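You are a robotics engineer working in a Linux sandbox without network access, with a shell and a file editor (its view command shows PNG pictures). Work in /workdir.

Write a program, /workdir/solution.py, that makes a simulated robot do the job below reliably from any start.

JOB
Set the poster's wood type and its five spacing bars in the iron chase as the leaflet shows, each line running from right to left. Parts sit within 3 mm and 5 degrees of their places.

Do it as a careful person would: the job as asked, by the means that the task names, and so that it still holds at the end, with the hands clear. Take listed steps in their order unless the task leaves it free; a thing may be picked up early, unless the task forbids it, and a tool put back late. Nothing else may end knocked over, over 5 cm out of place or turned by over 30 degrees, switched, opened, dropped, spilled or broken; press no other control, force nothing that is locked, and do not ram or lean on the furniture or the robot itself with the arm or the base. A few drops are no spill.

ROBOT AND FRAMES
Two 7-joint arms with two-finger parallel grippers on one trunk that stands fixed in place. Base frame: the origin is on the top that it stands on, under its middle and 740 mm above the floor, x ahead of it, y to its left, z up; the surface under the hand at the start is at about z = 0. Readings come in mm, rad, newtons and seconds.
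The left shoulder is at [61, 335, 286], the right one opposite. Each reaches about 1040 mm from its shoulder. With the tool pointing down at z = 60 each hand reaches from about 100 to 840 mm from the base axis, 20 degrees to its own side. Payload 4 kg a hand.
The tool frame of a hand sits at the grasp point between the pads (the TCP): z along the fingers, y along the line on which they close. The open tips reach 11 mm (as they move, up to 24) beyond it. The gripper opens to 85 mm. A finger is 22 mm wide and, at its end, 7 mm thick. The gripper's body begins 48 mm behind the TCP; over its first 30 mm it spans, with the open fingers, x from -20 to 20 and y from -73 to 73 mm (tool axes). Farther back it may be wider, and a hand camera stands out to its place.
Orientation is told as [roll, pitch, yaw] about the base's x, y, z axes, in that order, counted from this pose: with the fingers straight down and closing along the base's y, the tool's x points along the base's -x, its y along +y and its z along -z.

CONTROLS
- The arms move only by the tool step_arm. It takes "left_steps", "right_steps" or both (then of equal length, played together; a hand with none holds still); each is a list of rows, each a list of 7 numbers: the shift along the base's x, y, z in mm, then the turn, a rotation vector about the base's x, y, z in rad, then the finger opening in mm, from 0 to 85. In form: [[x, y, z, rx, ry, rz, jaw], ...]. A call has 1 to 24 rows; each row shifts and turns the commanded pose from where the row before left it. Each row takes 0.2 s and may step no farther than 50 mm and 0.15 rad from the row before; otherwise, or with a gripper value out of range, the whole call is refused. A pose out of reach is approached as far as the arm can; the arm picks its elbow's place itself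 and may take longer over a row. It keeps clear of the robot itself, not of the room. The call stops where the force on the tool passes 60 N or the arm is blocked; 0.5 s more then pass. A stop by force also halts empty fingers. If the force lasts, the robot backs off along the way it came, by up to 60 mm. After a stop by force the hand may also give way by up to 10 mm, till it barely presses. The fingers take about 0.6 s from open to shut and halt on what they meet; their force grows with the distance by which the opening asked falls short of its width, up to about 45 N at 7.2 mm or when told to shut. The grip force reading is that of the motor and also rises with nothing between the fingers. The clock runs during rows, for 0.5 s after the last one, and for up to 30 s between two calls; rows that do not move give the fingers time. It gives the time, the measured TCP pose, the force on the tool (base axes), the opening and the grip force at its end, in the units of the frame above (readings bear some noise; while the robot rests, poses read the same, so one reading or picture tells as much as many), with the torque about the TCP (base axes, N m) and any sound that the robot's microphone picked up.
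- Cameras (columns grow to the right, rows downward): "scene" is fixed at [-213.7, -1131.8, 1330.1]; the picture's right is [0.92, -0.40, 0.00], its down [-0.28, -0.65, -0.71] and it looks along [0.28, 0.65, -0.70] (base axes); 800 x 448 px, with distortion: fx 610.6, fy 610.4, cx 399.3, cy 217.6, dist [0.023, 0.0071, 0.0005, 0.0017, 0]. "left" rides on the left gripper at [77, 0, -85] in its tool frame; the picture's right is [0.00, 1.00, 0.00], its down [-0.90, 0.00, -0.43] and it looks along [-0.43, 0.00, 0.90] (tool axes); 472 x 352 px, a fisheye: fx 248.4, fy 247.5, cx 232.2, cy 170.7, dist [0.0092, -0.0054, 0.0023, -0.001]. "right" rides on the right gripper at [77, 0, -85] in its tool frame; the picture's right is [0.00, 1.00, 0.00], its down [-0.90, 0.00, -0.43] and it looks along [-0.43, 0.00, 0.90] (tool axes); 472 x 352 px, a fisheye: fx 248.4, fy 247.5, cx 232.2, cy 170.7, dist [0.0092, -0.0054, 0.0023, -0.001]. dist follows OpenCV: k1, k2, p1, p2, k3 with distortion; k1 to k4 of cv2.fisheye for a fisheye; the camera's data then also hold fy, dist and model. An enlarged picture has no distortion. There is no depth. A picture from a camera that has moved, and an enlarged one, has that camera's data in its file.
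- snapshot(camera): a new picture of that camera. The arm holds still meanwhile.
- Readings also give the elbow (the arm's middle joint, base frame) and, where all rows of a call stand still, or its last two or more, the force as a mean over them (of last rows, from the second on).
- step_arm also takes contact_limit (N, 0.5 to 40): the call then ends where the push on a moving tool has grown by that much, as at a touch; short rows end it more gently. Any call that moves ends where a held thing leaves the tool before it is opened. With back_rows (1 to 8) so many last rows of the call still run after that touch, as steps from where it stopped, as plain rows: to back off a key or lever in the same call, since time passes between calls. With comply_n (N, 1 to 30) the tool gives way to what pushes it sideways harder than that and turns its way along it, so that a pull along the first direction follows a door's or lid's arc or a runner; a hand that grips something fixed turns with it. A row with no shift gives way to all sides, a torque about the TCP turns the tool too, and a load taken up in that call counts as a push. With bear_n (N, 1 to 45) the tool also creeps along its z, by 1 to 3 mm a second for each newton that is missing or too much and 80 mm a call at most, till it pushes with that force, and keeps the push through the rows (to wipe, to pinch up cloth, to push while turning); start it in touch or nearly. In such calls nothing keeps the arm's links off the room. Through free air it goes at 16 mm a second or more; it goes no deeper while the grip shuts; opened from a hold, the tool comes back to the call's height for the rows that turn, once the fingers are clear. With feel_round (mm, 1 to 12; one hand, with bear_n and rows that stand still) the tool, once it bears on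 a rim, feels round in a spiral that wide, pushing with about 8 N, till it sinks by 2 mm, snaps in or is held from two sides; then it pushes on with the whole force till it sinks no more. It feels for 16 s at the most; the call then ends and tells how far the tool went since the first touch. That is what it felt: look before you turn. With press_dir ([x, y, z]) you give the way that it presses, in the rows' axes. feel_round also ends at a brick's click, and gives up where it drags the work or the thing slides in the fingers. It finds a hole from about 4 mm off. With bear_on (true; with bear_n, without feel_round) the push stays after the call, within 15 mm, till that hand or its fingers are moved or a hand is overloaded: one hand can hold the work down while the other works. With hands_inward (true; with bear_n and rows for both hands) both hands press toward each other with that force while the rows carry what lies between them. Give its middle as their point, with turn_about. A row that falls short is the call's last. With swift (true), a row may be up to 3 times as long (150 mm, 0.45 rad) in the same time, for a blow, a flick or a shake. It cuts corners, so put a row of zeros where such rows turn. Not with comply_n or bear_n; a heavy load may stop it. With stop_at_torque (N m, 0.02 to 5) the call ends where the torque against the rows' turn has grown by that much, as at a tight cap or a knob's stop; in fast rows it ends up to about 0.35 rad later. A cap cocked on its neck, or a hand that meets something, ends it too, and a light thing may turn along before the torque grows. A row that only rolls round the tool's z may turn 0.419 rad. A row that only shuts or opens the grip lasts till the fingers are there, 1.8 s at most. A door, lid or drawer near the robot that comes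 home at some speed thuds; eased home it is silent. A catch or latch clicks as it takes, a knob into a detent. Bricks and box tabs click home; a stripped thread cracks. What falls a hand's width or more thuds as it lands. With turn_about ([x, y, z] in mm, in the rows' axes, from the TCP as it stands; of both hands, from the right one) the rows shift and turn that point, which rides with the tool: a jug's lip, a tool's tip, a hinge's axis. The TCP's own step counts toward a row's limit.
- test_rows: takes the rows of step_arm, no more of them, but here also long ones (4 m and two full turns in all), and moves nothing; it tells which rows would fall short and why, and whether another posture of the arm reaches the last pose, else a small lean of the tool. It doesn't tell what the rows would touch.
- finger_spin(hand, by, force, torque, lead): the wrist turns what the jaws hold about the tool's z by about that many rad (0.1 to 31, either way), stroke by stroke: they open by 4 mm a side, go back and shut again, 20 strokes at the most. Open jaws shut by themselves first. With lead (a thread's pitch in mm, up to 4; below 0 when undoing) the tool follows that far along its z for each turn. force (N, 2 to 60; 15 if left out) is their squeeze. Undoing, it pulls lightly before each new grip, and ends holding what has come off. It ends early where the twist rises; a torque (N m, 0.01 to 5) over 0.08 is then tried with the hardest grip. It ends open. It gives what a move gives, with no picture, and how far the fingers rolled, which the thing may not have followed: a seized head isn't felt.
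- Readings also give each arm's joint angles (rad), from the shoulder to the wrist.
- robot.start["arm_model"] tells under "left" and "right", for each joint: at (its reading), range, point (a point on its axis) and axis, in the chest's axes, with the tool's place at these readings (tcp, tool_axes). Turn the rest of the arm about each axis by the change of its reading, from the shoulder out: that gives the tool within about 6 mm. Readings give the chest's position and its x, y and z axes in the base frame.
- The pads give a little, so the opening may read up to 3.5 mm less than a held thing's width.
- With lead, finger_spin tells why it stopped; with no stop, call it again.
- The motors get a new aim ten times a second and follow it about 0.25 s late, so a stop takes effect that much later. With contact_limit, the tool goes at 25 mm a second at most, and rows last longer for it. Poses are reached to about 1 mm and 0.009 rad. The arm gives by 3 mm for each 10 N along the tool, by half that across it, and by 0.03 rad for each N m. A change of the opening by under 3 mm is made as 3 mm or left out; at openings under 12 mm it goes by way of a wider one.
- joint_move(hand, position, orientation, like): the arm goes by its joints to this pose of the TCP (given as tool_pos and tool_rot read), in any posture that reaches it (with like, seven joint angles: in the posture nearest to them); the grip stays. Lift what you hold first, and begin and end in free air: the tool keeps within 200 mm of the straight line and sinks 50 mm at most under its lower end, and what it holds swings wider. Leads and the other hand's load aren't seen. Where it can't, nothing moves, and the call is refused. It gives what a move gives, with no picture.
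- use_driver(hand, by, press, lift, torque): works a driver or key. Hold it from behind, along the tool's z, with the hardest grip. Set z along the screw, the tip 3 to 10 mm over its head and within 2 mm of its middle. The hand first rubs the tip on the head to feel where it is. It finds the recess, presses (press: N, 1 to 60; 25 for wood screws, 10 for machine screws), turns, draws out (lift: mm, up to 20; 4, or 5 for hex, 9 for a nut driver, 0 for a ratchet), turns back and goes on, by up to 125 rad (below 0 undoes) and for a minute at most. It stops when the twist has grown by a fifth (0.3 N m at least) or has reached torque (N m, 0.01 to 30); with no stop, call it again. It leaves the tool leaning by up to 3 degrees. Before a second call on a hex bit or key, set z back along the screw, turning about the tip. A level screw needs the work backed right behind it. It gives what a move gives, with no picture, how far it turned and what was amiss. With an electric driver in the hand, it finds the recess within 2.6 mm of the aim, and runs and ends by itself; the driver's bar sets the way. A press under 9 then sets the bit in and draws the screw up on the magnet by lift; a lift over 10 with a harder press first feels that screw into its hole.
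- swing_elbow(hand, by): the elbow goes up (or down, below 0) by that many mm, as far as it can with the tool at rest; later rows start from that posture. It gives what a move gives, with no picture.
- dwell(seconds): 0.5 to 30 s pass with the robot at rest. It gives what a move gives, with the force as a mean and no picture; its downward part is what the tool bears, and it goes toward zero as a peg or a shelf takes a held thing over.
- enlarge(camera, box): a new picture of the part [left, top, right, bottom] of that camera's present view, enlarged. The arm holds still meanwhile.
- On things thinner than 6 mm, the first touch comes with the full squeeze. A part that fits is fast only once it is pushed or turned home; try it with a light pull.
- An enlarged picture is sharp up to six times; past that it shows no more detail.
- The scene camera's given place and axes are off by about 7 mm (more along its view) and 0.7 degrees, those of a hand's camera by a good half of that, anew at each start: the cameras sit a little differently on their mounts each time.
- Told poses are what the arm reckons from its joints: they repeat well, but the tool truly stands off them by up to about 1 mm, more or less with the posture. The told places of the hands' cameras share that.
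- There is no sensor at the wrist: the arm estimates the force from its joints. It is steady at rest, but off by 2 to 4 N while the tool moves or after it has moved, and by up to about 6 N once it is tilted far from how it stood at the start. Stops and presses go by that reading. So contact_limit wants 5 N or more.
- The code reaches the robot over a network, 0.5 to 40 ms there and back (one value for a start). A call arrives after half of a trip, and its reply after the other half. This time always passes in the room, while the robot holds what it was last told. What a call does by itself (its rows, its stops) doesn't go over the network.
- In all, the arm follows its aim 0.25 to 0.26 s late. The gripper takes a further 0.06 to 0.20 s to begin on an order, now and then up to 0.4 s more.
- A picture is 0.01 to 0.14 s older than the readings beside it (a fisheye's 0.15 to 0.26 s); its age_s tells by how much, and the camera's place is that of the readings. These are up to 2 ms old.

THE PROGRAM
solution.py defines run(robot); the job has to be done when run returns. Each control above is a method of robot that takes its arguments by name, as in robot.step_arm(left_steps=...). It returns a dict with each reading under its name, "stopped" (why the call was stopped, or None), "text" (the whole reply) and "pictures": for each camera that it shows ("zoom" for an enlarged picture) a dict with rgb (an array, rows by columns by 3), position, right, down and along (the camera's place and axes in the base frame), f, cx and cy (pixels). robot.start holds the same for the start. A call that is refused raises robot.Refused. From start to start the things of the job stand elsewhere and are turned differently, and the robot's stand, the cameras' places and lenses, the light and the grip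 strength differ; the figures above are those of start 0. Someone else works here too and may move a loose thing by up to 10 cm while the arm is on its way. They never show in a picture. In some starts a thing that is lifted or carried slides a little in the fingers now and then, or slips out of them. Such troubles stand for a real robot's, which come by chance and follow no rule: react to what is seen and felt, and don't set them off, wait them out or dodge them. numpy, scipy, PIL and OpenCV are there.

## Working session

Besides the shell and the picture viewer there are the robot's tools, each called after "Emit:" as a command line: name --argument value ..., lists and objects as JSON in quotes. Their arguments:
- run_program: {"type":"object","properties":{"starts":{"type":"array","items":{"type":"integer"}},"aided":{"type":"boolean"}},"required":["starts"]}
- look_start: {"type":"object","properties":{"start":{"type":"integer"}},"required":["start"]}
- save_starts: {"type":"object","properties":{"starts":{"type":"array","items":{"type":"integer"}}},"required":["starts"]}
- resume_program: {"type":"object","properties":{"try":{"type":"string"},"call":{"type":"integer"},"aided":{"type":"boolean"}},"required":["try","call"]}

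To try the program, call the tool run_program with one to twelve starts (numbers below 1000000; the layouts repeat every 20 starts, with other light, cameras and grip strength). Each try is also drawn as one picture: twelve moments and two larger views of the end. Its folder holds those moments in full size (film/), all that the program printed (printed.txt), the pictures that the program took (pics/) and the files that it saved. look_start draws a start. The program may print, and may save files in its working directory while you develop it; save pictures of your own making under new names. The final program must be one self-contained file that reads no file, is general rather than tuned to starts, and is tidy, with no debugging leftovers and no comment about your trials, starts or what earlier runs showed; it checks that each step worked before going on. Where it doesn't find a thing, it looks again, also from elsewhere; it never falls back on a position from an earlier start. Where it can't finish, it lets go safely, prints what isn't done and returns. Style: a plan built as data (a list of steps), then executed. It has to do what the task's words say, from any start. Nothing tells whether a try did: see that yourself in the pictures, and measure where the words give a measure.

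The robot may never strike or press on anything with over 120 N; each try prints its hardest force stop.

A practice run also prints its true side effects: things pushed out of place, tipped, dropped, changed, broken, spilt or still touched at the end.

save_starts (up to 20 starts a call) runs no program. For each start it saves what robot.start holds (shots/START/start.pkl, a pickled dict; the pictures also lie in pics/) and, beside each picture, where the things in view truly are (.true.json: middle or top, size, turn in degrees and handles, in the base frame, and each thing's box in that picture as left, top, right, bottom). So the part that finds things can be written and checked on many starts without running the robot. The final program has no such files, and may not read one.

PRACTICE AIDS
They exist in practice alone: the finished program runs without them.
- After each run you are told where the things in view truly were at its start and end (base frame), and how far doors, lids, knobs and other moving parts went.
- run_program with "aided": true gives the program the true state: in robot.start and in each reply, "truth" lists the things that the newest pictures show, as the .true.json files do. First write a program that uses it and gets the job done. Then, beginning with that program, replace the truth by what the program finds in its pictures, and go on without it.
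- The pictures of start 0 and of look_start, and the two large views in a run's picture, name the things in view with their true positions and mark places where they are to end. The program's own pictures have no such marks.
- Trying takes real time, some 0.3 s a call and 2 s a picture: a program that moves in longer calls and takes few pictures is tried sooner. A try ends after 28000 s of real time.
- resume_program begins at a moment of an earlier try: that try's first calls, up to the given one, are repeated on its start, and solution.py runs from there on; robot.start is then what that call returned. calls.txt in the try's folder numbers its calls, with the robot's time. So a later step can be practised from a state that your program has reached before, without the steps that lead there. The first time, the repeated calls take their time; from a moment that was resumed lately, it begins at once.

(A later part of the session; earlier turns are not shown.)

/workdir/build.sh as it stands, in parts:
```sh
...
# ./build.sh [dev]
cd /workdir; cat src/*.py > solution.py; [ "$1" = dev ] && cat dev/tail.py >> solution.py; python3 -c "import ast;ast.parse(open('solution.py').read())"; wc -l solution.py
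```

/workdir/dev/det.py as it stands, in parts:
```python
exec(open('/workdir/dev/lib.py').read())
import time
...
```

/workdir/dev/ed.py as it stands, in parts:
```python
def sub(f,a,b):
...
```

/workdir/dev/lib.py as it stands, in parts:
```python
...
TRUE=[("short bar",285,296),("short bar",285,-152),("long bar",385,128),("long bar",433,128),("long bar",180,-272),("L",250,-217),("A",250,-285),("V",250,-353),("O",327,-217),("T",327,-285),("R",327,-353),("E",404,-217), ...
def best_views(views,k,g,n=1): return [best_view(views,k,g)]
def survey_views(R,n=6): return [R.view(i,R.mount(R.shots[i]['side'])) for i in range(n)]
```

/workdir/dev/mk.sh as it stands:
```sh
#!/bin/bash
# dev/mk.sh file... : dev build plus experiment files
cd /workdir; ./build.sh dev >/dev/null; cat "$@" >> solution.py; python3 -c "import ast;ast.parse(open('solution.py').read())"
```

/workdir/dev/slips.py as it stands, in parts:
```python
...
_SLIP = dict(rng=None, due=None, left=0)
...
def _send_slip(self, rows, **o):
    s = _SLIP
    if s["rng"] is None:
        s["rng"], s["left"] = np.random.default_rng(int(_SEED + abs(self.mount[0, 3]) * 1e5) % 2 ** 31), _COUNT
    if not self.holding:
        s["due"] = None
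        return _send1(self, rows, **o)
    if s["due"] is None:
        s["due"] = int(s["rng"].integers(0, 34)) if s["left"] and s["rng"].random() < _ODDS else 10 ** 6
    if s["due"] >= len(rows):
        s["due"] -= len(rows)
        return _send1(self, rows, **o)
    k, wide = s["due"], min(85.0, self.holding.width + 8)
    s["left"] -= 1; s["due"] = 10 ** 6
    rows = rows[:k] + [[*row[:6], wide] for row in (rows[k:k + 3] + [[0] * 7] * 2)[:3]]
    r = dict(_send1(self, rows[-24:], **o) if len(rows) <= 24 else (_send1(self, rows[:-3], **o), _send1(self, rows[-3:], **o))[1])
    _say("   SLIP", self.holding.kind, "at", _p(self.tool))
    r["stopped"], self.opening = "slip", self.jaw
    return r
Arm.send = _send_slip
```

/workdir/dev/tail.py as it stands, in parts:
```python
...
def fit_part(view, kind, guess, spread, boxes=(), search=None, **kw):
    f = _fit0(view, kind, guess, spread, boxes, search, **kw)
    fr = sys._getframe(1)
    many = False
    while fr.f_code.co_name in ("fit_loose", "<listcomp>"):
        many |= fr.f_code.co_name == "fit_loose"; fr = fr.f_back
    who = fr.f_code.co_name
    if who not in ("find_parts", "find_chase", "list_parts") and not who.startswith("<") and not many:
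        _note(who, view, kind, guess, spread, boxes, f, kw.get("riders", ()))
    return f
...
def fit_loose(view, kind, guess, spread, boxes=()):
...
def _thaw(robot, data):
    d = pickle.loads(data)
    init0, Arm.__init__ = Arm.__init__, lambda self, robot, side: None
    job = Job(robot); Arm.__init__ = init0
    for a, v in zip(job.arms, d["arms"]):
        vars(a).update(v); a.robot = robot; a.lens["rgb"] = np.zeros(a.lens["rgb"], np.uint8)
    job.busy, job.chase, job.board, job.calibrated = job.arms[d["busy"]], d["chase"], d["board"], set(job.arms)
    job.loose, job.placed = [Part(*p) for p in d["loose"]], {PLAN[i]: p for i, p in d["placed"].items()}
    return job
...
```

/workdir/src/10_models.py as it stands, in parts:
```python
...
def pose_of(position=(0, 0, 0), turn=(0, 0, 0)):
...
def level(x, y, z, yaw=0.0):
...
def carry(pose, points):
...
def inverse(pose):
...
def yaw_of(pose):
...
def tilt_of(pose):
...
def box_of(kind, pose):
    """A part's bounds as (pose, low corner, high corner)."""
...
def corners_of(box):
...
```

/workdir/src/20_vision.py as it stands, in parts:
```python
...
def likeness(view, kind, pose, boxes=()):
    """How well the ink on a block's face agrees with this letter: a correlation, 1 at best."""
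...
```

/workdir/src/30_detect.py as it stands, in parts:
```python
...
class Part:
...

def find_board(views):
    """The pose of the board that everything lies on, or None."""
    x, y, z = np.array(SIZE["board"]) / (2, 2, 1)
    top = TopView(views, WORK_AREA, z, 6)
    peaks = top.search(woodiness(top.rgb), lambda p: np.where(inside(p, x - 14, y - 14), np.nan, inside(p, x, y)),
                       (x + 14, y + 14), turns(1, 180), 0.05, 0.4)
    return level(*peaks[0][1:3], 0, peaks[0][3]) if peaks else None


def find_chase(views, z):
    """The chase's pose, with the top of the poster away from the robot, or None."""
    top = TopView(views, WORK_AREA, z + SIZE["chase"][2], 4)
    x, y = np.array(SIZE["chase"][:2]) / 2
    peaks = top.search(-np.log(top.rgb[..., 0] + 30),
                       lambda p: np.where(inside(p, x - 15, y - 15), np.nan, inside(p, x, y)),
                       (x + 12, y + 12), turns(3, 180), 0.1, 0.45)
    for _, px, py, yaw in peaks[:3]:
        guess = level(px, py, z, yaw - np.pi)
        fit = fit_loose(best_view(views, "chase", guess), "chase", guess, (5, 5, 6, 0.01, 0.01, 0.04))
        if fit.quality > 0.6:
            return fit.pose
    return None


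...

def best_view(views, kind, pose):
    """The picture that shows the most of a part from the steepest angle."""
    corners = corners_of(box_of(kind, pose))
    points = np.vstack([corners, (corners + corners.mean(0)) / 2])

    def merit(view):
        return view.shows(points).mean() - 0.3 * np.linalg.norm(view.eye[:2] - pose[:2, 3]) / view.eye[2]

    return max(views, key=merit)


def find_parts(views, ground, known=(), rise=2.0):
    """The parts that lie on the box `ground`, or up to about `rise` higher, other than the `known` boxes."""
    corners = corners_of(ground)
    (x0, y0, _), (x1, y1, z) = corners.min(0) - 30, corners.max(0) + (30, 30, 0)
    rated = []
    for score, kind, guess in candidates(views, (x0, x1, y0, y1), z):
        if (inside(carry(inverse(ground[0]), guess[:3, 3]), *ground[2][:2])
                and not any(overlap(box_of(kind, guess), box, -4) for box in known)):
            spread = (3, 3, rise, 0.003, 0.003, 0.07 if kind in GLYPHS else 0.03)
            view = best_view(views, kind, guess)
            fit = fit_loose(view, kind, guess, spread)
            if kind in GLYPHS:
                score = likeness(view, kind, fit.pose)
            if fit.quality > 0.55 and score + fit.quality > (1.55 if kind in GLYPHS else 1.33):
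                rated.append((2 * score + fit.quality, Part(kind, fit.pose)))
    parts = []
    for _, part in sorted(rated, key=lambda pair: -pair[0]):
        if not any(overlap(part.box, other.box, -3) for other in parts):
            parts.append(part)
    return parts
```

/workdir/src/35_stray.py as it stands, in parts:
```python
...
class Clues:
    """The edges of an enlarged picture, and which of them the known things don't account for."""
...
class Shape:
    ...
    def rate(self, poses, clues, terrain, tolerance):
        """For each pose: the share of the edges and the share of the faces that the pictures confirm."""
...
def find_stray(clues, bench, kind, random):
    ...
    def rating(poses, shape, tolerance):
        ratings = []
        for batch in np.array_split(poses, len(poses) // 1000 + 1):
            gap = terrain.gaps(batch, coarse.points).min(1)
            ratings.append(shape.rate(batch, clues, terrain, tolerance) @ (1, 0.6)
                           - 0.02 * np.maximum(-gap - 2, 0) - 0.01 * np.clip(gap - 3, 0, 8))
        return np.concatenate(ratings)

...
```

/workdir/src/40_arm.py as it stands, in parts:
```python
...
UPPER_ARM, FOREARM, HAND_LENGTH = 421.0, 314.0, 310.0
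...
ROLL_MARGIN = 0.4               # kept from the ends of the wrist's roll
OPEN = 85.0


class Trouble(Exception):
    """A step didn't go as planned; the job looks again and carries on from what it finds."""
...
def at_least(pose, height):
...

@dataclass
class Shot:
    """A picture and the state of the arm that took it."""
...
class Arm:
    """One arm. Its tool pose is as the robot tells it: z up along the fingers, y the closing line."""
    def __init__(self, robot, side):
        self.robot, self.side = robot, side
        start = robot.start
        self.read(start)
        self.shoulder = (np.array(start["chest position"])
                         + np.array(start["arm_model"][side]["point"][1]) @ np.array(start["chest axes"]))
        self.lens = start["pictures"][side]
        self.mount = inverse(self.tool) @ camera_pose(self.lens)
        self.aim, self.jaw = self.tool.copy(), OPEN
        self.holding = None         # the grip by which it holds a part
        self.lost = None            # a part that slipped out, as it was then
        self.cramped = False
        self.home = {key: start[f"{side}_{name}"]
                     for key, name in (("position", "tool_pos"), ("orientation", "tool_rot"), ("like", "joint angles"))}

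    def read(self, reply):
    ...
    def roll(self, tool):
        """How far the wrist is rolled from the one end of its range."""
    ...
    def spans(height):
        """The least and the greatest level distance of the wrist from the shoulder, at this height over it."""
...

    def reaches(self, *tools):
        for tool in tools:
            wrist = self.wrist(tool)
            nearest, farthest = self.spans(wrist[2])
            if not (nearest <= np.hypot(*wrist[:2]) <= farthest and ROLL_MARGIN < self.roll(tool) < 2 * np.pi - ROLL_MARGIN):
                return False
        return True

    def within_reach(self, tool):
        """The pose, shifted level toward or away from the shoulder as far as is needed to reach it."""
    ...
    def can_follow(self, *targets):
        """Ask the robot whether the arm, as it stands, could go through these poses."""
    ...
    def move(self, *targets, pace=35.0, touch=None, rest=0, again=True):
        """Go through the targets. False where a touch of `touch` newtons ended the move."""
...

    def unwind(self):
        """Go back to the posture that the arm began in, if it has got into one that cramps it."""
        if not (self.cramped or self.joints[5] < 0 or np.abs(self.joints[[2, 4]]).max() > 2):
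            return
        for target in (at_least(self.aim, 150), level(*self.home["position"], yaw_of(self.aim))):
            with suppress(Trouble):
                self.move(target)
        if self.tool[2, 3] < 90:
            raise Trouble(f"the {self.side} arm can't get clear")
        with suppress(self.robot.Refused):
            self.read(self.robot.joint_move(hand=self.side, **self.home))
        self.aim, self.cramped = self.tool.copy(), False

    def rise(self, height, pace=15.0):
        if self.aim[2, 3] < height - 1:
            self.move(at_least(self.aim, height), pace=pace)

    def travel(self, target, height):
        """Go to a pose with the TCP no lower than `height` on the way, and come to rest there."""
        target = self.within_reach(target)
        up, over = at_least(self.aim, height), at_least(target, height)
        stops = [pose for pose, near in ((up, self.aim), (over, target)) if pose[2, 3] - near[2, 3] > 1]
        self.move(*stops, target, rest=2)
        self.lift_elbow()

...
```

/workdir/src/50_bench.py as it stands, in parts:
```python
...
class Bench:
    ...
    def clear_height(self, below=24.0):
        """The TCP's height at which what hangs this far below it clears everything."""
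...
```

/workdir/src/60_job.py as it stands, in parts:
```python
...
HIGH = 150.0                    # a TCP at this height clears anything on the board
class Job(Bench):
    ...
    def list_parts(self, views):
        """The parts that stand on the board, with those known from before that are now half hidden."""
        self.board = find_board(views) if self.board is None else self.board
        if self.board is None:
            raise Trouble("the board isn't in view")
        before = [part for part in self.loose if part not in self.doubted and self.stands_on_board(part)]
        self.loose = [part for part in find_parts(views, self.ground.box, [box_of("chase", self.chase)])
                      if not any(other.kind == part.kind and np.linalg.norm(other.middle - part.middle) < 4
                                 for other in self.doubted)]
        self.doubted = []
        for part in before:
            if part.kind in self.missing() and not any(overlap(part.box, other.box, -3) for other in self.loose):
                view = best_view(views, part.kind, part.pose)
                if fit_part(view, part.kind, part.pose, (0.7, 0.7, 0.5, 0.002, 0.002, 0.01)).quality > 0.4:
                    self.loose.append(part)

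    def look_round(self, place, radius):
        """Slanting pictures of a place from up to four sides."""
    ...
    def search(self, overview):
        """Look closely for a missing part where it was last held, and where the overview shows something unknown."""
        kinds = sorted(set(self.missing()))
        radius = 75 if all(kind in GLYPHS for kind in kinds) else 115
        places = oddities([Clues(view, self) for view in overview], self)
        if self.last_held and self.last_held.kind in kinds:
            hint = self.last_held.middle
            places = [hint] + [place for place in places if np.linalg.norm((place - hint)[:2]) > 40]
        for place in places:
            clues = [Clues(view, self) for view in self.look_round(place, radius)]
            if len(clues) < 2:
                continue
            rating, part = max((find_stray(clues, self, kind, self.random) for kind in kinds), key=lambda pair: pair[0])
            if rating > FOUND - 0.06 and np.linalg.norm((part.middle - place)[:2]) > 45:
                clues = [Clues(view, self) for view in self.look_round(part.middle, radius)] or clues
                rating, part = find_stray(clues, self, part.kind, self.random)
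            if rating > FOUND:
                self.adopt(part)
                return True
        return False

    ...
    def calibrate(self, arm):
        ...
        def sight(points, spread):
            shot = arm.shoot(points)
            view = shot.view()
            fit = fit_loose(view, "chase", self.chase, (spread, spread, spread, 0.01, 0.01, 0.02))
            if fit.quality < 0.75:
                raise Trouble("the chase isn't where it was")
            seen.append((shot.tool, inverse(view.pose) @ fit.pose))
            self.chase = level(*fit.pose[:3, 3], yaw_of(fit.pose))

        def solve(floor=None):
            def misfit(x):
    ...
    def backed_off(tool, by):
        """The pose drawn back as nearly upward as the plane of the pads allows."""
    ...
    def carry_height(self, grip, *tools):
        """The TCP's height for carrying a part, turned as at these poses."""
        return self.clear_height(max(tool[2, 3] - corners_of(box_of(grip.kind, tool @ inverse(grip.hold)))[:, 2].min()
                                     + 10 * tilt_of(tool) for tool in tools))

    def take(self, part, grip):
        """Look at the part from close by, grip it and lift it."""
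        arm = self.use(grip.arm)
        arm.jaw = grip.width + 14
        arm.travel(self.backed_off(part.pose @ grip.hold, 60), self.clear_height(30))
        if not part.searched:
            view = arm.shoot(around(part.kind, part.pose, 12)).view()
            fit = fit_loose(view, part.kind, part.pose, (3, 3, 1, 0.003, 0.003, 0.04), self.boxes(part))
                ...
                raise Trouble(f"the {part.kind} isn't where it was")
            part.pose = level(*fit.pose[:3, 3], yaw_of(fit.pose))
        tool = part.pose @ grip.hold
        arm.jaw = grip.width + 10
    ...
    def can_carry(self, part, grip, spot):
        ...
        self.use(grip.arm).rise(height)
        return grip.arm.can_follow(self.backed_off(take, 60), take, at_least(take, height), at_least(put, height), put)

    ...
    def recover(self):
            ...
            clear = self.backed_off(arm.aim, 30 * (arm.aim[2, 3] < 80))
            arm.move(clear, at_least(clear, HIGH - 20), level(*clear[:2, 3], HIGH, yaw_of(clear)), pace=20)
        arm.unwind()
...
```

```bash
cd /workdir
python3 - <<'EOF'
exec(open('dev/ed.py').read())
F='40_arm.py'
s=open('src/'+F).read()
a=s.index('    def unwind(self'); b=s.index('    def rise(self')
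s=s[:a]+'''    def unwind(self):
        """Go back to a posture like the one that the arm began in, if it has got into one that cramps it."""
        if not self.cramped and np.abs(self.joints[[2, 4]]).max() < 1.6:
            return
        heading = -0.6 * np.sign(self.shoulder[1])
        rest = level(*self.shoulder[:2], 180, heading) @ level(330, 0, 0, -np.pi)
        for target in (at_least(self.aim, 150), level(*rest[:3, 3], yaw_of(self.aim))):
            with suppress(Trouble):
                self.move(target)
        if self.tool[2, 3] < 110:
            raise Trouble(f"the {self.side} arm can't get clear")
        # The wrist turns over only where the hand is in line with the forearm.
        wrist = self.shoulder + self.wrist(self.tool)
        in_line = Rotation.align_vectors([self.elbow - wrist], [self.tool[:3, 2]])[0].as_rotvec()
        with suppress(Trouble):
            self.move(pose_of(wrist, in_line) @ pose_of(-wrist) @ self.tool)
        with suppress(self.robot.Refused):
            self.read(self.robot.joint_move(hand=self.side, position=rest[:3, 3].tolist(),
                                            orientation=[0, 0, yaw_of(rest)], like=self.easy_posture))
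        self.aim, self.cramped = self.tool.copy(), False

'''+s[b:]
open('src/'+F,'w').write(s)
sub(F,'''        self.home = {key: start[f"{side}_{name}"]
                     for key, name in (("position", "tool_pos"), ("orientation", "tool_rot"), ("like", "joint angles"))}
''','''        self.easy_posture = (self.joints * (1, 1, 0, 1, 0, 1, 0)).tolist()
''')
sub(F,'''    def reaches(self, *tools):
        for tool in tools:
            wrist = self.wrist(tool)
            nearest, farthest = self.spans(wrist[2])
            if not (nearest <= np.hypot(*wrist[:2]) <= farthest and ROLL_MARGIN < self.roll(tool) < 2 * np.pi - ROLL_MARGIN):
                return False
        return True
''','''    def bend(self, tool):
        """The angle between the hand and the forearm, with the elbow up."""
        wrist = self.wrist(tool)
        length = np.linalg.norm(wrist)
        slope = np.arcsin(wrist[2] / length) - np.arccos((FOREARM ** 2 + length ** 2 - UPPER_ARM ** 2) / (2 * FOREARM * length))
        return np.arccos(-tool[:3, 2] @ carry(level(0, 0, 0, self.heading(tool)), (np.cos(slope), 0, np.sin(slope))))

    def reaches(self, *tools):
        for tool in tools:
            wrist = self.wrist(tool)
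            nearest, farthest = self.spans(wrist[2])
            if not (nearest <= np.hypot(*wrist[:2]) <= farthest and ROLL_MARGIN < self.roll(tool) < 2 * np.pi - ROLL_MARGIN
                    and self.bend(tool) < MOST_BEND):
                return False
        return True
''')
sub(F,"OPEN = 85.0\n","MOST_BEND = 1.98\nOPEN = 85.0\n")
sub(F,'''    def travel(self, target, height):
        """Go to a pose with the TCP no lower than `height` on the way, and come to rest there."""
        target = self.within_reach(target)
        up, over = at_least(self.aim, height), at_least(target, height)
        stops = [pose for pose, near in ((up, self.aim), (over, target)) if pose[2, 3] - near[2, 3] > 1]
        self.move(*stops, target, rest=2)
''','''    def travel(self, target, height):
        """Go to a pose with the TCP no lower than `height` on the way, and come to rest there."""
        target = self.within_reach(target)
        self.move(*way_between(self.aim, target, height), rest=2)
''')
sub(F,'''@dataclass
class Shot:''','''def upright(pose):
    return level(*pose[:3, 3], yaw_of(pose))


def way_between(start, target, height):
    """Up, across and down. A hand that leans far stands upright for the way across, lest its wrist turn over."""
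    def stops(end):
        high = at_least(end, height)
        return [high] * bool(high[2, 3] > end[2, 3] + 1) + [upright(high)] * (tilt_of(end) > 0.6)

    return stops(start) + stops(target)[::-1] + [target]


@dataclass
class Shot:''')
F='60_job.py'
sub(F,'''        return grip.arm.can_follow(self.backed_off(take, 60), take, at_least(take, height), at_least(put, height), put)''',
'''        return grip.arm.can_follow(*way_between(grip.arm.aim, take, height), *way_between(take, put, height))''')
sub(F,'''        return self.clear_height(max(tool[2, 3] - corners_of(box_of(grip.kind, tool @ inverse(grip.hold)))[:, 2].min()
                                     + 10 * tilt_of(tool) for tool in tools))''','''        tools += tuple(upright(tool) for tool in tools if tilt_of(tool) > 0.6)
        return self.clear_height(max(tool[2, 3] - corners_of(box_of(grip.kind, tool @ inverse(grip.hold)))[:, 2].min()
                                     + 10 * tilt_of(tool) for tool in tools))''')
sub(F,"level(*clear[:2, 3], HIGH, yaw_of(clear)), pace=20)","upright(at_least(clear, HIGH)), pace=20)")
sub(F,"self.chase = level(*fit.pose[:3, 3], yaw_of(fit.pose))\n\n        def solve","self.chase = upright(fit.pose)\n\n        def solve")
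sub(F,"self.chase = level(*fit.pose[:3, 3], yaw_of(fit.pose))\n        return","self.chase = upright(fit.pose)\n        return")
sub(F,"part.pose = level(*fit.pose[:3, 3], yaw_of(fit.pose))","part.pose = upright(fit.pose)")
# board refinement
sub(F,'''        self.board = find_board(views) if self.board is None else self.board
        if self.board is None:''','''        self.board = find_board(views, self.board_z) if self.board is None else self.board
        if self.board is None:''')
sub('30_detect.py','''def find_board(views):
    """The pose of the board that everything lies on, or None."""
    x, y, z = np.array(SIZE["board"]) / (2, 2, 1)
''','''def find_board(views, z):
    """The pose of the board that everything lies on, or None."""
    x, y, thickness = np.array(SIZE["board"]) / (2, 2, 1)
''')
sub('30_detect.py','''    return level(*peaks[0][1:3], 0, peaks[0][3]) if peaks else None
''','''    if not peaks:
        return None
    pose = level(*peaks[0][1:3], z - thickness, peaks[0][3])
    for spread, view in product((3, 1, 0.4), views):
        pose = fit_part(view, "board", pose, (spread, spread, 0.01, 1e-4, 1e-4, spread / 600), search=2 + 2 * spread).pose
    return pose
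''')
# two best views
sub('30_detect.py','''def best_view(views, kind, pose):
    """The picture that shows the most of a part from the steepest angle."""''','''def best_views(views, kind, pose):
    """The two pictures that show the most of a part from the steepest angle."""''')
sub('30_detect.py',"    return max(views, key=merit)","    return sorted(views, key=merit, reverse=True)[:2]")
sub('30_detect.py','''        fit = fit_loose(best_view(views, "chase", guess), "chase", guess, (5, 5, 6, 0.01, 0.01, 0.04))
        if fit.quality > 0.6:
            return fit.pose
''','''        for view in best_views(views, "chase", guess):
            fit = fit_loose(view, "chase", guess, (5, 5, 6, 0.01, 0.01, 0.04))
            if fit.quality > 0.6:
                return fit.pose
''')
sub('30_detect.py','''            view = best_view(views, kind, guess)
            fit = fit_loose(view, kind, guess, spread)
            if kind in GLYPHS:
                score = likeness(view, kind, fit.pose)
            if fit.quality > 0.55 and score + fit.quality > (1.55 if kind in GLYPHS else 1.33):
                rated.append((2 * score + fit.quality, Part(kind, fit.pose)))
''','''            for view in best_views(views, kind, guess):
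                fit = fit_loose(view, kind, guess, spread)
                if kind in GLYPHS:
                    score = likeness(view, kind, fit.pose)
                if fit.quality > 0.55 and score + fit.quality > (1.55 if kind in GLYPHS else 1.33):
                    rated.append((2 * score + fit.quality, Part(kind, fit.pose)))
                    break
''')
sub(F,'''                view = best_view(views, part.kind, part.pose)
                if fit_part(view, part.kind, part.pose, (0.7, 0.7, 0.5, 0.002, 0.002, 0.01)).quality > 0.4:
''','''                if any(fit_part(view, part.kind, part.pose, (1.5, 1.5, 1, 0.002, 0.002, 0.02)).quality > 0.45
                       for view in best_views(views, part.kind, part.pose)):
''')
sub(F,"if len(clues) < 2:","if len(clues) < 3:")
sub(F,'''                clues = [Clues(view, self) for view in self.look_round(part.middle, radius)] or clues
''','''                clues += [Clues(view, self) for view in self.look_round(part.middle, radius)]
''')
sub('35_stray.py','''            ratings.append(shape.rate(batch, clues, terrain, tolerance) @ (1, 0.6)
''','''            ratings.append(np.minimum(shape.rate(batch, clues, terrain, tolerance), (1, 0.85)) @ (1, 0.6)
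''')
sub('dev/lib.py',"def best_views(views,k,g,n=1): return [best_view(views,k,g)]\n","")
sub('dev/slips.py','''    r["stopped"], self.opening = "slip", self.jaw
    return r
''','''    r["stopped"], s["now"] = "slip", True
    return r
_check1 = Arm.check_hold
def _check_slip(self):
    if _SLIP.pop("now", None):
        real, self.opening = self.opening, self.jaw
        try: _check1(self)
        finally: self.opening = self.jaw = real
    _check1(self)
Arm.check_hold = _check_slip
''')
sub('dev/tail.py','''    if who not in ("find_parts", "find_chase", "list_parts")''','''    if who not in ("find_parts", "find_chase", "list_parts", "find_board")''')
sub('dev/tail.py','''a.lens["rgb"] = np.zeros(a.lens["rgb"], np.uint8)''','''a.lens["rgb"] = np.zeros(a.lens["rgb"], np.uint8)
        a.read(robot.start); a.easy_posture = [0.3, 0.3, 0, 1.5, 0, 1.3, 0]
        if np.abs(a.aim - a.tool).max() > 3: a.aim = a.tool.copy()''')
EOF
cat > dev/state.py <<'EOF'
# python3 dev/state.py RUN STEP  -> prints the call to resume from, writes /tmp/state.py
import sys,glob,pickle,base64
D=pickle.load(open(glob.glob(f'/workdir/runs/{sys.argv[1]}*')[0]+'/dev.pkl','rb'))
s=next(s for s in D['states'] if s['step']==int(sys.argv[2])); print('call',s['call'])
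open('/tmp/state.py','w').write('\nimport base64\n_STATE = base64.b64decode(%r)\n'%base64.b64encode(s['data']))
EOF
python3 dev/state.py 027_start8 10
cat > /tmp/s.py <<'EOF'
def _run0(robot):
    job = _thaw(robot, _STATE); arm = job.arms[0]; arm.jaw = 37
    arm.unwind(); print(arm.joints, arm.tool[:3, 3], arm.opening)
EOF
dev/mk.sh /tmp/state.py /tmp/s.py; cat dev/det.py
```

```text
call 397
exec(open('/workdir/dev/lib.py').read())
import time
for name in sys.argv[1:]:
    R=Run(name); views=survey_views(R); t=time.time()
    B=find_board(views); P=find_parts(views,box_of('board',B))
    def ok(p,k,x,y): return p.kind==k and np.hypot(p.pose[0,3]-x,p.pose[1,3]-y)<4.5 and abs(wrap(yaw_of(p.pose)+np.pi/2,np.pi if k in SYMMETRIC else 2*np.pi))<.05
    print(name,B[:2,3],'t %.0f'%(time.time()-t),'miss',[t for t in TRUE if not any(ok(p,*t) for p in P)],'false',[(p.kind,p.pose[:3,3].round()) for p in P if not any(ok(p,*t) for t in TRUE)])
```

Emit:
resume_program --try "027_start8" --call 505

```text
start 8: the program ran to its end; ended at 833 s after 4 calls; force stops 0; side effects: wj type r14 is still touched; picture: runs/029_start8/film.png
truly, at the start (base frame, mm): iron type chase middle [260.0, 128.0, 23.0], turned -90.0 degrees; short spacing bar middle [285.0, 296.0, 20.0], turned -90.0 degrees; short spacing bar middle [285.0, -152.0, 20.0], turned -90.0 degrees; long spacing bar middle [385.0, 128.0, 20.0], turned -90.0 degrees; long spacing bar middle [433.0, 128.0, 20.0], turned -90.0 degrees; long spacing bar middle [180.0, -272.0, 20.0], turned -90.0 degrees; letter a block middle [250.0, -285.0, 24.0], turned -90.0 degrees; letter t block middle [327.0, 431.0, 24.0], turned -90.0 degrees; letter e block middle [327.0, 363.0, 24.0],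 turned -90.0 degrees; letter l block middle [250.0, -217.0, 24.0], turned -90.0 degrees; letter i block middle [404.0, -285.0, 24.0], turned -90.0 degrees; letter e block middle [250.0, 431.0, 24.0], turned -90.0 degrees; letter r block middle [250.0, 363.0, 24.0], turned -90.0 degrees; letter o block middle [327.0, -217.0, 24.0], turned -90.0 degrees; letter u block middle [404.0, 363.0, 24.0], turned -90.0 degrees; letter v block middle [250.0, -353.0, 24.0], turned -90.0 degrees
truly, at the end (base frame, mm): iron type chase middle [260.0, 128.0, 23.0], turned -90.0 degrees; short spacing bar middle [260.0, 228.0, 25.0], turned -90.0 degrees; short spacing bar middle [260.0, 27.0, 25.0], turned -90.0 degrees; long spacing bar middle [322.0, 128.0, 25.0], turned -90.0 degrees; long spacing bar middle [198.0, 128.0, 25.0], turned -90.0 degrees; long spacing bar middle [180.0, -272.0, 20.0], turned -90.0 degrees; letter a block middle [291.0, 52.0, 29.0], turned -90.0 degrees; letter t block middle [291.0, 83.0, 29.0], turned -90.0 degrees; letter e block middle [291.0, 109.0, 29.0], turned -90.0 degrees; letter l block middle [291.0, 135.0, 29.0], turned -90.0 degrees; letter i block middle [291.0, 155.0, 29.0], turned -90.0 degrees; letter e block middle [250.0, 431.0, 24.0], turned -90.0 degrees; letter r block middle [250.0, 363.0, 24.0], turned -90.0 degrees; letter o block middle [327.0, -217.0, 24.0], turned -90.0 degrees; letter u block middle [404.0, 363.0, 24.0], turned -90.0 degrees; letter v block middle [250.0, -353.0, 24.0], turned -90.0 degrees
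[ 1.045  0.232  0.565  2.084  2.562  0.005 -1.539] [555.   62.6 291.1] 45.6
```

```bash
cd /workdir && ls && wc -l src/*.py && cat build.sh && cat src/40_arm.py
```

```text
build.sh
dev
pics
runs
shots
solution.py
src
start0
  160 src/10_models.py
  248 src/20_vision.py
  151 src/30_detect.py
  250 src/35_stray.py
  260 src/40_arm.py
  210 src/50_bench.py
  549 src/60_job.py
 1828 total
#!/bin/bash
# ./build.sh [dev]
cd /workdir; cat src/*.py > solution.py; [ "$1" = dev ] && cat dev/tail.py >> solution.py; python3 -c "import ast;ast.parse(open('solution.py').read())"; wc -l solution.py
# ---------------------------------------------------------------- the arms

UPPER_ARM, FOREARM, HAND_LENGTH = 421.0, 314.0, 310.0
WRIST_NEAREST, WRIST_FARTHEST = 250.0, 720.0
STEEPEST = np.radians(79)       # with the upper arm upright, the shoulder's joints lose their bearings
ROLL_MARGIN = 0.4               # kept from the ends of the wrist's roll
MOST_BEND = 1.98
OPEN = 85.0


class Trouble(Exception):
    """A step didn't go as planned; the job looks again and carries on from what it finds."""


def camera_pose(picture):
    pose = pose_of(picture["position"])
    pose[:3, :3] = Rotation.from_matrix(np.array([picture[axis] for axis in ("right", "down", "along")]).T).as_matrix()
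    return pose


def raised(pose, by):
    return pose_of((0, 0, by)) @ pose


def at_least(pose, height):
    return raised(pose, max(0.0, height - pose[2, 3]))


def upright(pose):
    return level(*pose[:3, 3], yaw_of(pose))


def way_between(start, target, height):
    """Up, across and down. A hand that leans far stands upright for the way across, lest its wrist turn over."""
    def stops(end):
        high = at_least(end, height)
        return [high] * bool(high[2, 3] > end[2, 3] + 1) + [upright(high)] * (tilt_of(end) > 0.6)

    return stops(start) + stops(target)[::-1] + [target]


@dataclass
class Shot:
    """A picture and the state of the arm that took it."""
    arm: "Arm"
    picture: dict
    tool: np.ndarray
    opening: float

    def view(self):
        return View(self.picture, self.tool @ self.arm.mount, gripper_boxes(self.tool, self.opening))


class Arm:
    """One arm. Its tool pose is as the robot tells it: z up along the fingers, y the closing line."""

    def __init__(self, robot, side):
        self.robot, self.side = robot, side
        start = robot.start
        self.read(start)
        self.shoulder = (np.array(start["chest position"])
                         + np.array(start["arm_model"][side]["point"][1]) @ np.array(start["chest axes"]))
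        self.lens = start["pictures"][side]
        self.mount = inverse(self.tool) @ camera_pose(self.lens)
        self.aim, self.jaw = self.tool.copy(), OPEN
        self.holding = None         # the grip by which it holds a part
        self.lost = None            # a part that slipped out, as it was then
        self.cramped = False
        self.easy_posture = (self.joints * (1, 1, 0, 1, 0, 1, 0)).tolist()

    def read(self, reply):
        self.tool = pose_of(reply[f"{self.side}_tool_pos"])
        self.tool[:3, :3] = Rotation.from_euler("xyz", reply[f"{self.side}_tool_rot"]).as_matrix()
        self.opening = reply[f"{self.side}_opening"]
        self.elbow = np.array(reply[f"{self.side}_elbow"])
        self.joints = np.array(reply[f"{self.side}_joint angles"])

    def wrist(self, tool):
        return carry(tool, (0, 0, HAND_LENGTH)) - self.shoulder

    def heading(self, tool):
        return np.arctan2(*self.wrist(tool)[1::-1])

    def roll(self, tool):
        """How far the wrist is rolled from the one end of its range."""
        return (self.heading(tool) - yaw_of(tool)) % (2 * np.pi)

    @staticmethod
    def spans(height):
        """The least and the greatest level distance of the wrist from the shoulder, at this height over it."""
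        nearest, farthest = (np.sqrt(max(limit ** 2 - height ** 2, 0)) for limit in (WRIST_NEAREST, WRIST_FARTHEST))
        drop = UPPER_ARM * np.sin(STEEPEST) - height
        steep = UPPER_ARM * np.cos(STEEPEST) + np.sqrt(FOREARM ** 2 - drop ** 2) if drop < FOREARM else 0
        return max(nearest, steep), farthest

    def bend(self, tool):
        """The angle between the hand and the forearm, with the elbow up."""
        wrist = self.wrist(tool)
        length = np.linalg.norm(wrist)
        slope = np.arcsin(wrist[2] / length) - np.arccos((FOREARM ** 2 + length ** 2 - UPPER_ARM ** 2) / (2 * FOREARM * length))
        return np.arccos(-tool[:3, 2] @ carry(level(0, 0, 0, self.heading(tool)), (np.cos(slope), 0, np.sin(slope))))

    def reaches(self, *tools):
        for tool in tools:
            wrist = self.wrist(tool)
            nearest, farthest = self.spans(wrist[2])
            if not (nearest <= np.hypot(*wrist[:2]) <= farthest and ROLL_MARGIN < self.roll(tool) < 2 * np.pi - ROLL_MARGIN
                    and self.bend(tool) < MOST_BEND):
                return False
        return True

    def within_reach(self, tool):
        """The pose, shifted level toward or away from the shoulder as far as is needed to reach it."""
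        wrist = self.wrist(tool)
        span, (nearest, farthest) = np.hypot(*wrist[:2]), self.spans(wrist[2])
        return pose_of((*(wrist[:2] * (np.clip(span, nearest - 2, farthest + 2) / span - 1)), 0)) @ tool

    def looking_from(self, eye, yaw, pitch=0.0):
        """A pose that puts the camera at `eye`, leaning sideways as little as the reach allows."""
        poses = [level(*eye, yaw) @ pose_of(turn=(lean, 0, 0)) @ pose_of(turn=(0, pitch, 0)) @ pose_of(-self.mount[:3, 3])
                 for lean in (0, 0.1, -0.1, 0.2, -0.2, 0.3, -0.3, 0.4, -0.4)]
        return min(poses, key=lambda pose: round(np.linalg.norm(self.within_reach(pose) - pose)))

    def path(self, start, target, pace, turn_step):
        """Poses from the start to the target, turning the way that the wrist allows."""
        start_yaw, yaw = (self.heading(pose) - self.roll(pose) for pose in (start, target))
        leans = [turn_of(inverse(level(0, 0, 0, yaw_of(pose))) @ pose) for pose in (start, target)]
        shift = target[:3, 3] - start[:3, 3]
        swing = abs(yaw - start_yaw) + np.linalg.norm(leans[1] - leans[0])
        count = int(max(np.linalg.norm(shift) / pace, swing / turn_step)) + 1
        return [self.within_reach(level(*(start[:3, 3] + s * shift), start_yaw + s * (yaw - start_yaw))
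                                  @ pose_of(turn=leans[0] + s * (leans[1] - leans[0])))
                for s in np.arange(1, count + 1) / count]

    def rows_through(self, targets, pace, turn_step=0.14):
        """The rows that lead from the present aim through the targets, and the pose that they end in."""
        rows, aim = [], self.aim
        for target in targets:
            for pose in self.path(aim, target, pace, turn_step):
                shift, turn = pose[:3, 3] - aim[:3, 3], turn_of(pose @ inverse(aim))
                pieces = int(np.linalg.norm(shift) / (pace + 14)) + 1
                rows += [[float(v) for v in (*shift / pieces, *turn / pieces, self.jaw)]] * pieces
                aim = pose
        return rows, aim

    def can_follow(self, *targets):
        """Ask the robot whether the arm, as it stands, could go through these poses."""
        rows, _ = self.rows_through(targets, 200, 0.7)
        try:
            return len(rows) <= 24 and "every row is in reach" in self.robot.test_rows(**{f"{self.side}_steps": rows})["text"]
        except self.robot.Refused:
            return False

    def send(self, rows, **options):
        reply = self.robot.step_arm(**{f"{self.side}_steps": rows}, **options)
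        self.read(reply)
        return reply

    def move(self, *targets, pace=35.0, touch=None, rest=0, again=True):
        """Go through the targets. False where a touch of `touch` newtons ended the move."""
        rows, self.aim = self.rows_through(targets, pace)
        rows += [[0] * 6 + [self.jaw]] * rest
        stopped = None
        while rows and not stopped:
            stopped = self.send(rows[:24], **({"contact_limit": touch} if touch else {}))["stopped"]
            rows = rows[24:]
        miss = self.tool[:3, 3] - self.aim[:3, 3]
        twist = turn_of(self.tool @ inverse(self.aim))
        arrived = not stopped and np.linalg.norm(miss) < 3 and np.linalg.norm(twist) < 0.03
        if arrived:
            self.aim[:3, :3] = pose_of(turn=0.3 * twist)[:3, :3] @ self.aim[:3, :3]
            self.aim[:3, 3] += 0.35 * miss
        else:
            self.aim = self.tool.copy()
        self.check_hold()
        if arrived or touch:
            return arrived
        if again and not stopped:
            return self.move(targets[-1], pace=min(pace, 15), rest=2, again=False)
        self.cramped = not stopped
        raise Trouble(f"the {self.side} arm didn't get there: {stopped or 'it fell short'}")

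    def settle(self, target, tolerance=0.3):
        """Correct the pose till the readings are on the target, or as near as the joints go."""
        for _ in range(4):
            if np.linalg.norm((self.tool - target)[:2, 3]) < tolerance and abs(wrap(yaw_of(self.tool) - yaw_of(target))) < 0.008:
                break
            self.move(target)

    def lift_elbow(self):
        """The elbow drifts sideways as the arm moves about; bring it back over the line to the wrist."""
        across = np.cross(self.wrist(self.tool), (0, 0, 1))
        if abs((self.elbow - self.shoulder) @ across) > 60 * np.linalg.norm(across):
            self.read(self.robot.swing_elbow(hand=self.side, by=200))
            self.check_hold()

    def unwind(self):
        """Go back to a posture like the one that the arm began in, if it has got into one that cramps it."""
        if not self.cramped and np.abs(self.joints[[2, 4]]).max() < 1.6:
            return
        heading = -0.6 * np.sign(self.shoulder[1])
        rest = level(*self.shoulder[:2], 180, heading) @ level(330, 0, 0, -np.pi)
        for target in (at_least(self.aim, 150), level(*rest[:3, 3], yaw_of(self.aim))):
            with suppress(Trouble):
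                self.move(target)
        if self.tool[2, 3] < 110:
            raise Trouble(f"the {self.side} arm can't get clear")
        # The wrist turns over only where the hand is in line with the forearm.
        wrist = self.shoulder + self.wrist(self.tool)
        in_line = Rotation.align_vectors([self.elbow - wrist], [self.tool[:3, 2]])[0].as_rotvec()
        with suppress(Trouble):
            self.move(pose_of(wrist, in_line) @ pose_of(-wrist) @ self.tool)
        with suppress(self.robot.Refused):
            self.read(self.robot.joint_move(hand=self.side, position=rest[:3, 3].tolist(),
                                            orientation=[0, 0, yaw_of(rest)], like=self.easy_posture))
        self.aim, self.cramped = self.tool.copy(), False

    def rise(self, height, pace=15.0):
        if self.aim[2, 3] < height - 1:
            self.move(at_least(self.aim, height), pace=pace)

    def travel(self, target, height):
        """Go to a pose with the TCP no lower than `height` on the way, and come to rest there."""
        target = self.within_reach(target)
        self.move(*way_between(self.aim, target, height), rest=2)
        self.lift_elbow()

    def set_jaw(self, opening):
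        self.jaw = float(np.clip(opening, 0, OPEN))
        self.send([[0] * 6 + [self.jaw]] * 2)

    def check_hold(self):
        if self.holding and self.opening < self.jaw + 1.5:
            self.lost, self.holding = Part(self.holding.kind, self.tool @ inverse(self.holding.hold)), None
            raise Trouble(f"the {self.lost.kind} slipped out of the fingers")

    def let_go(self, by=6.0):
        self.holding = None
        self.set_jaw(self.opening + by)

    def shoot(self, points=None):
        """Take a picture: the whole view, or the part of it that holds these points."""
        if points is None:
            picture = self.robot.snapshot(camera=self.side)["pictures"][self.side]
        else:
            pixels = View(self.lens, self.tool @ self.mount).project(points)
            size = np.array(self.lens["rgb"].shape[1::-1])
            low = np.clip(pixels.min(0), 0, size - 40)
            high = np.clip(pixels.max(0), low + 40, size)
            picture = self.robot.enlarge(camera=self.side, box=[int(v) for v in (*low, *high)])["pictures"]["zoom"]
        return Shot(self, picture, self.tool.copy(), self.opening)


def around(kind, pose, margin):
    """Points that frame a part, for an enlarged picture."""
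    _, low, high = box_of(kind, pose)
    spans = [np.linspace(low[i] - margin, high[i] + margin, 3) for i in (0, 1)]
    return carry(pose, [(x, y, z) for x in spans[0] for y in spans[1] for z in (0, high[2])])
```

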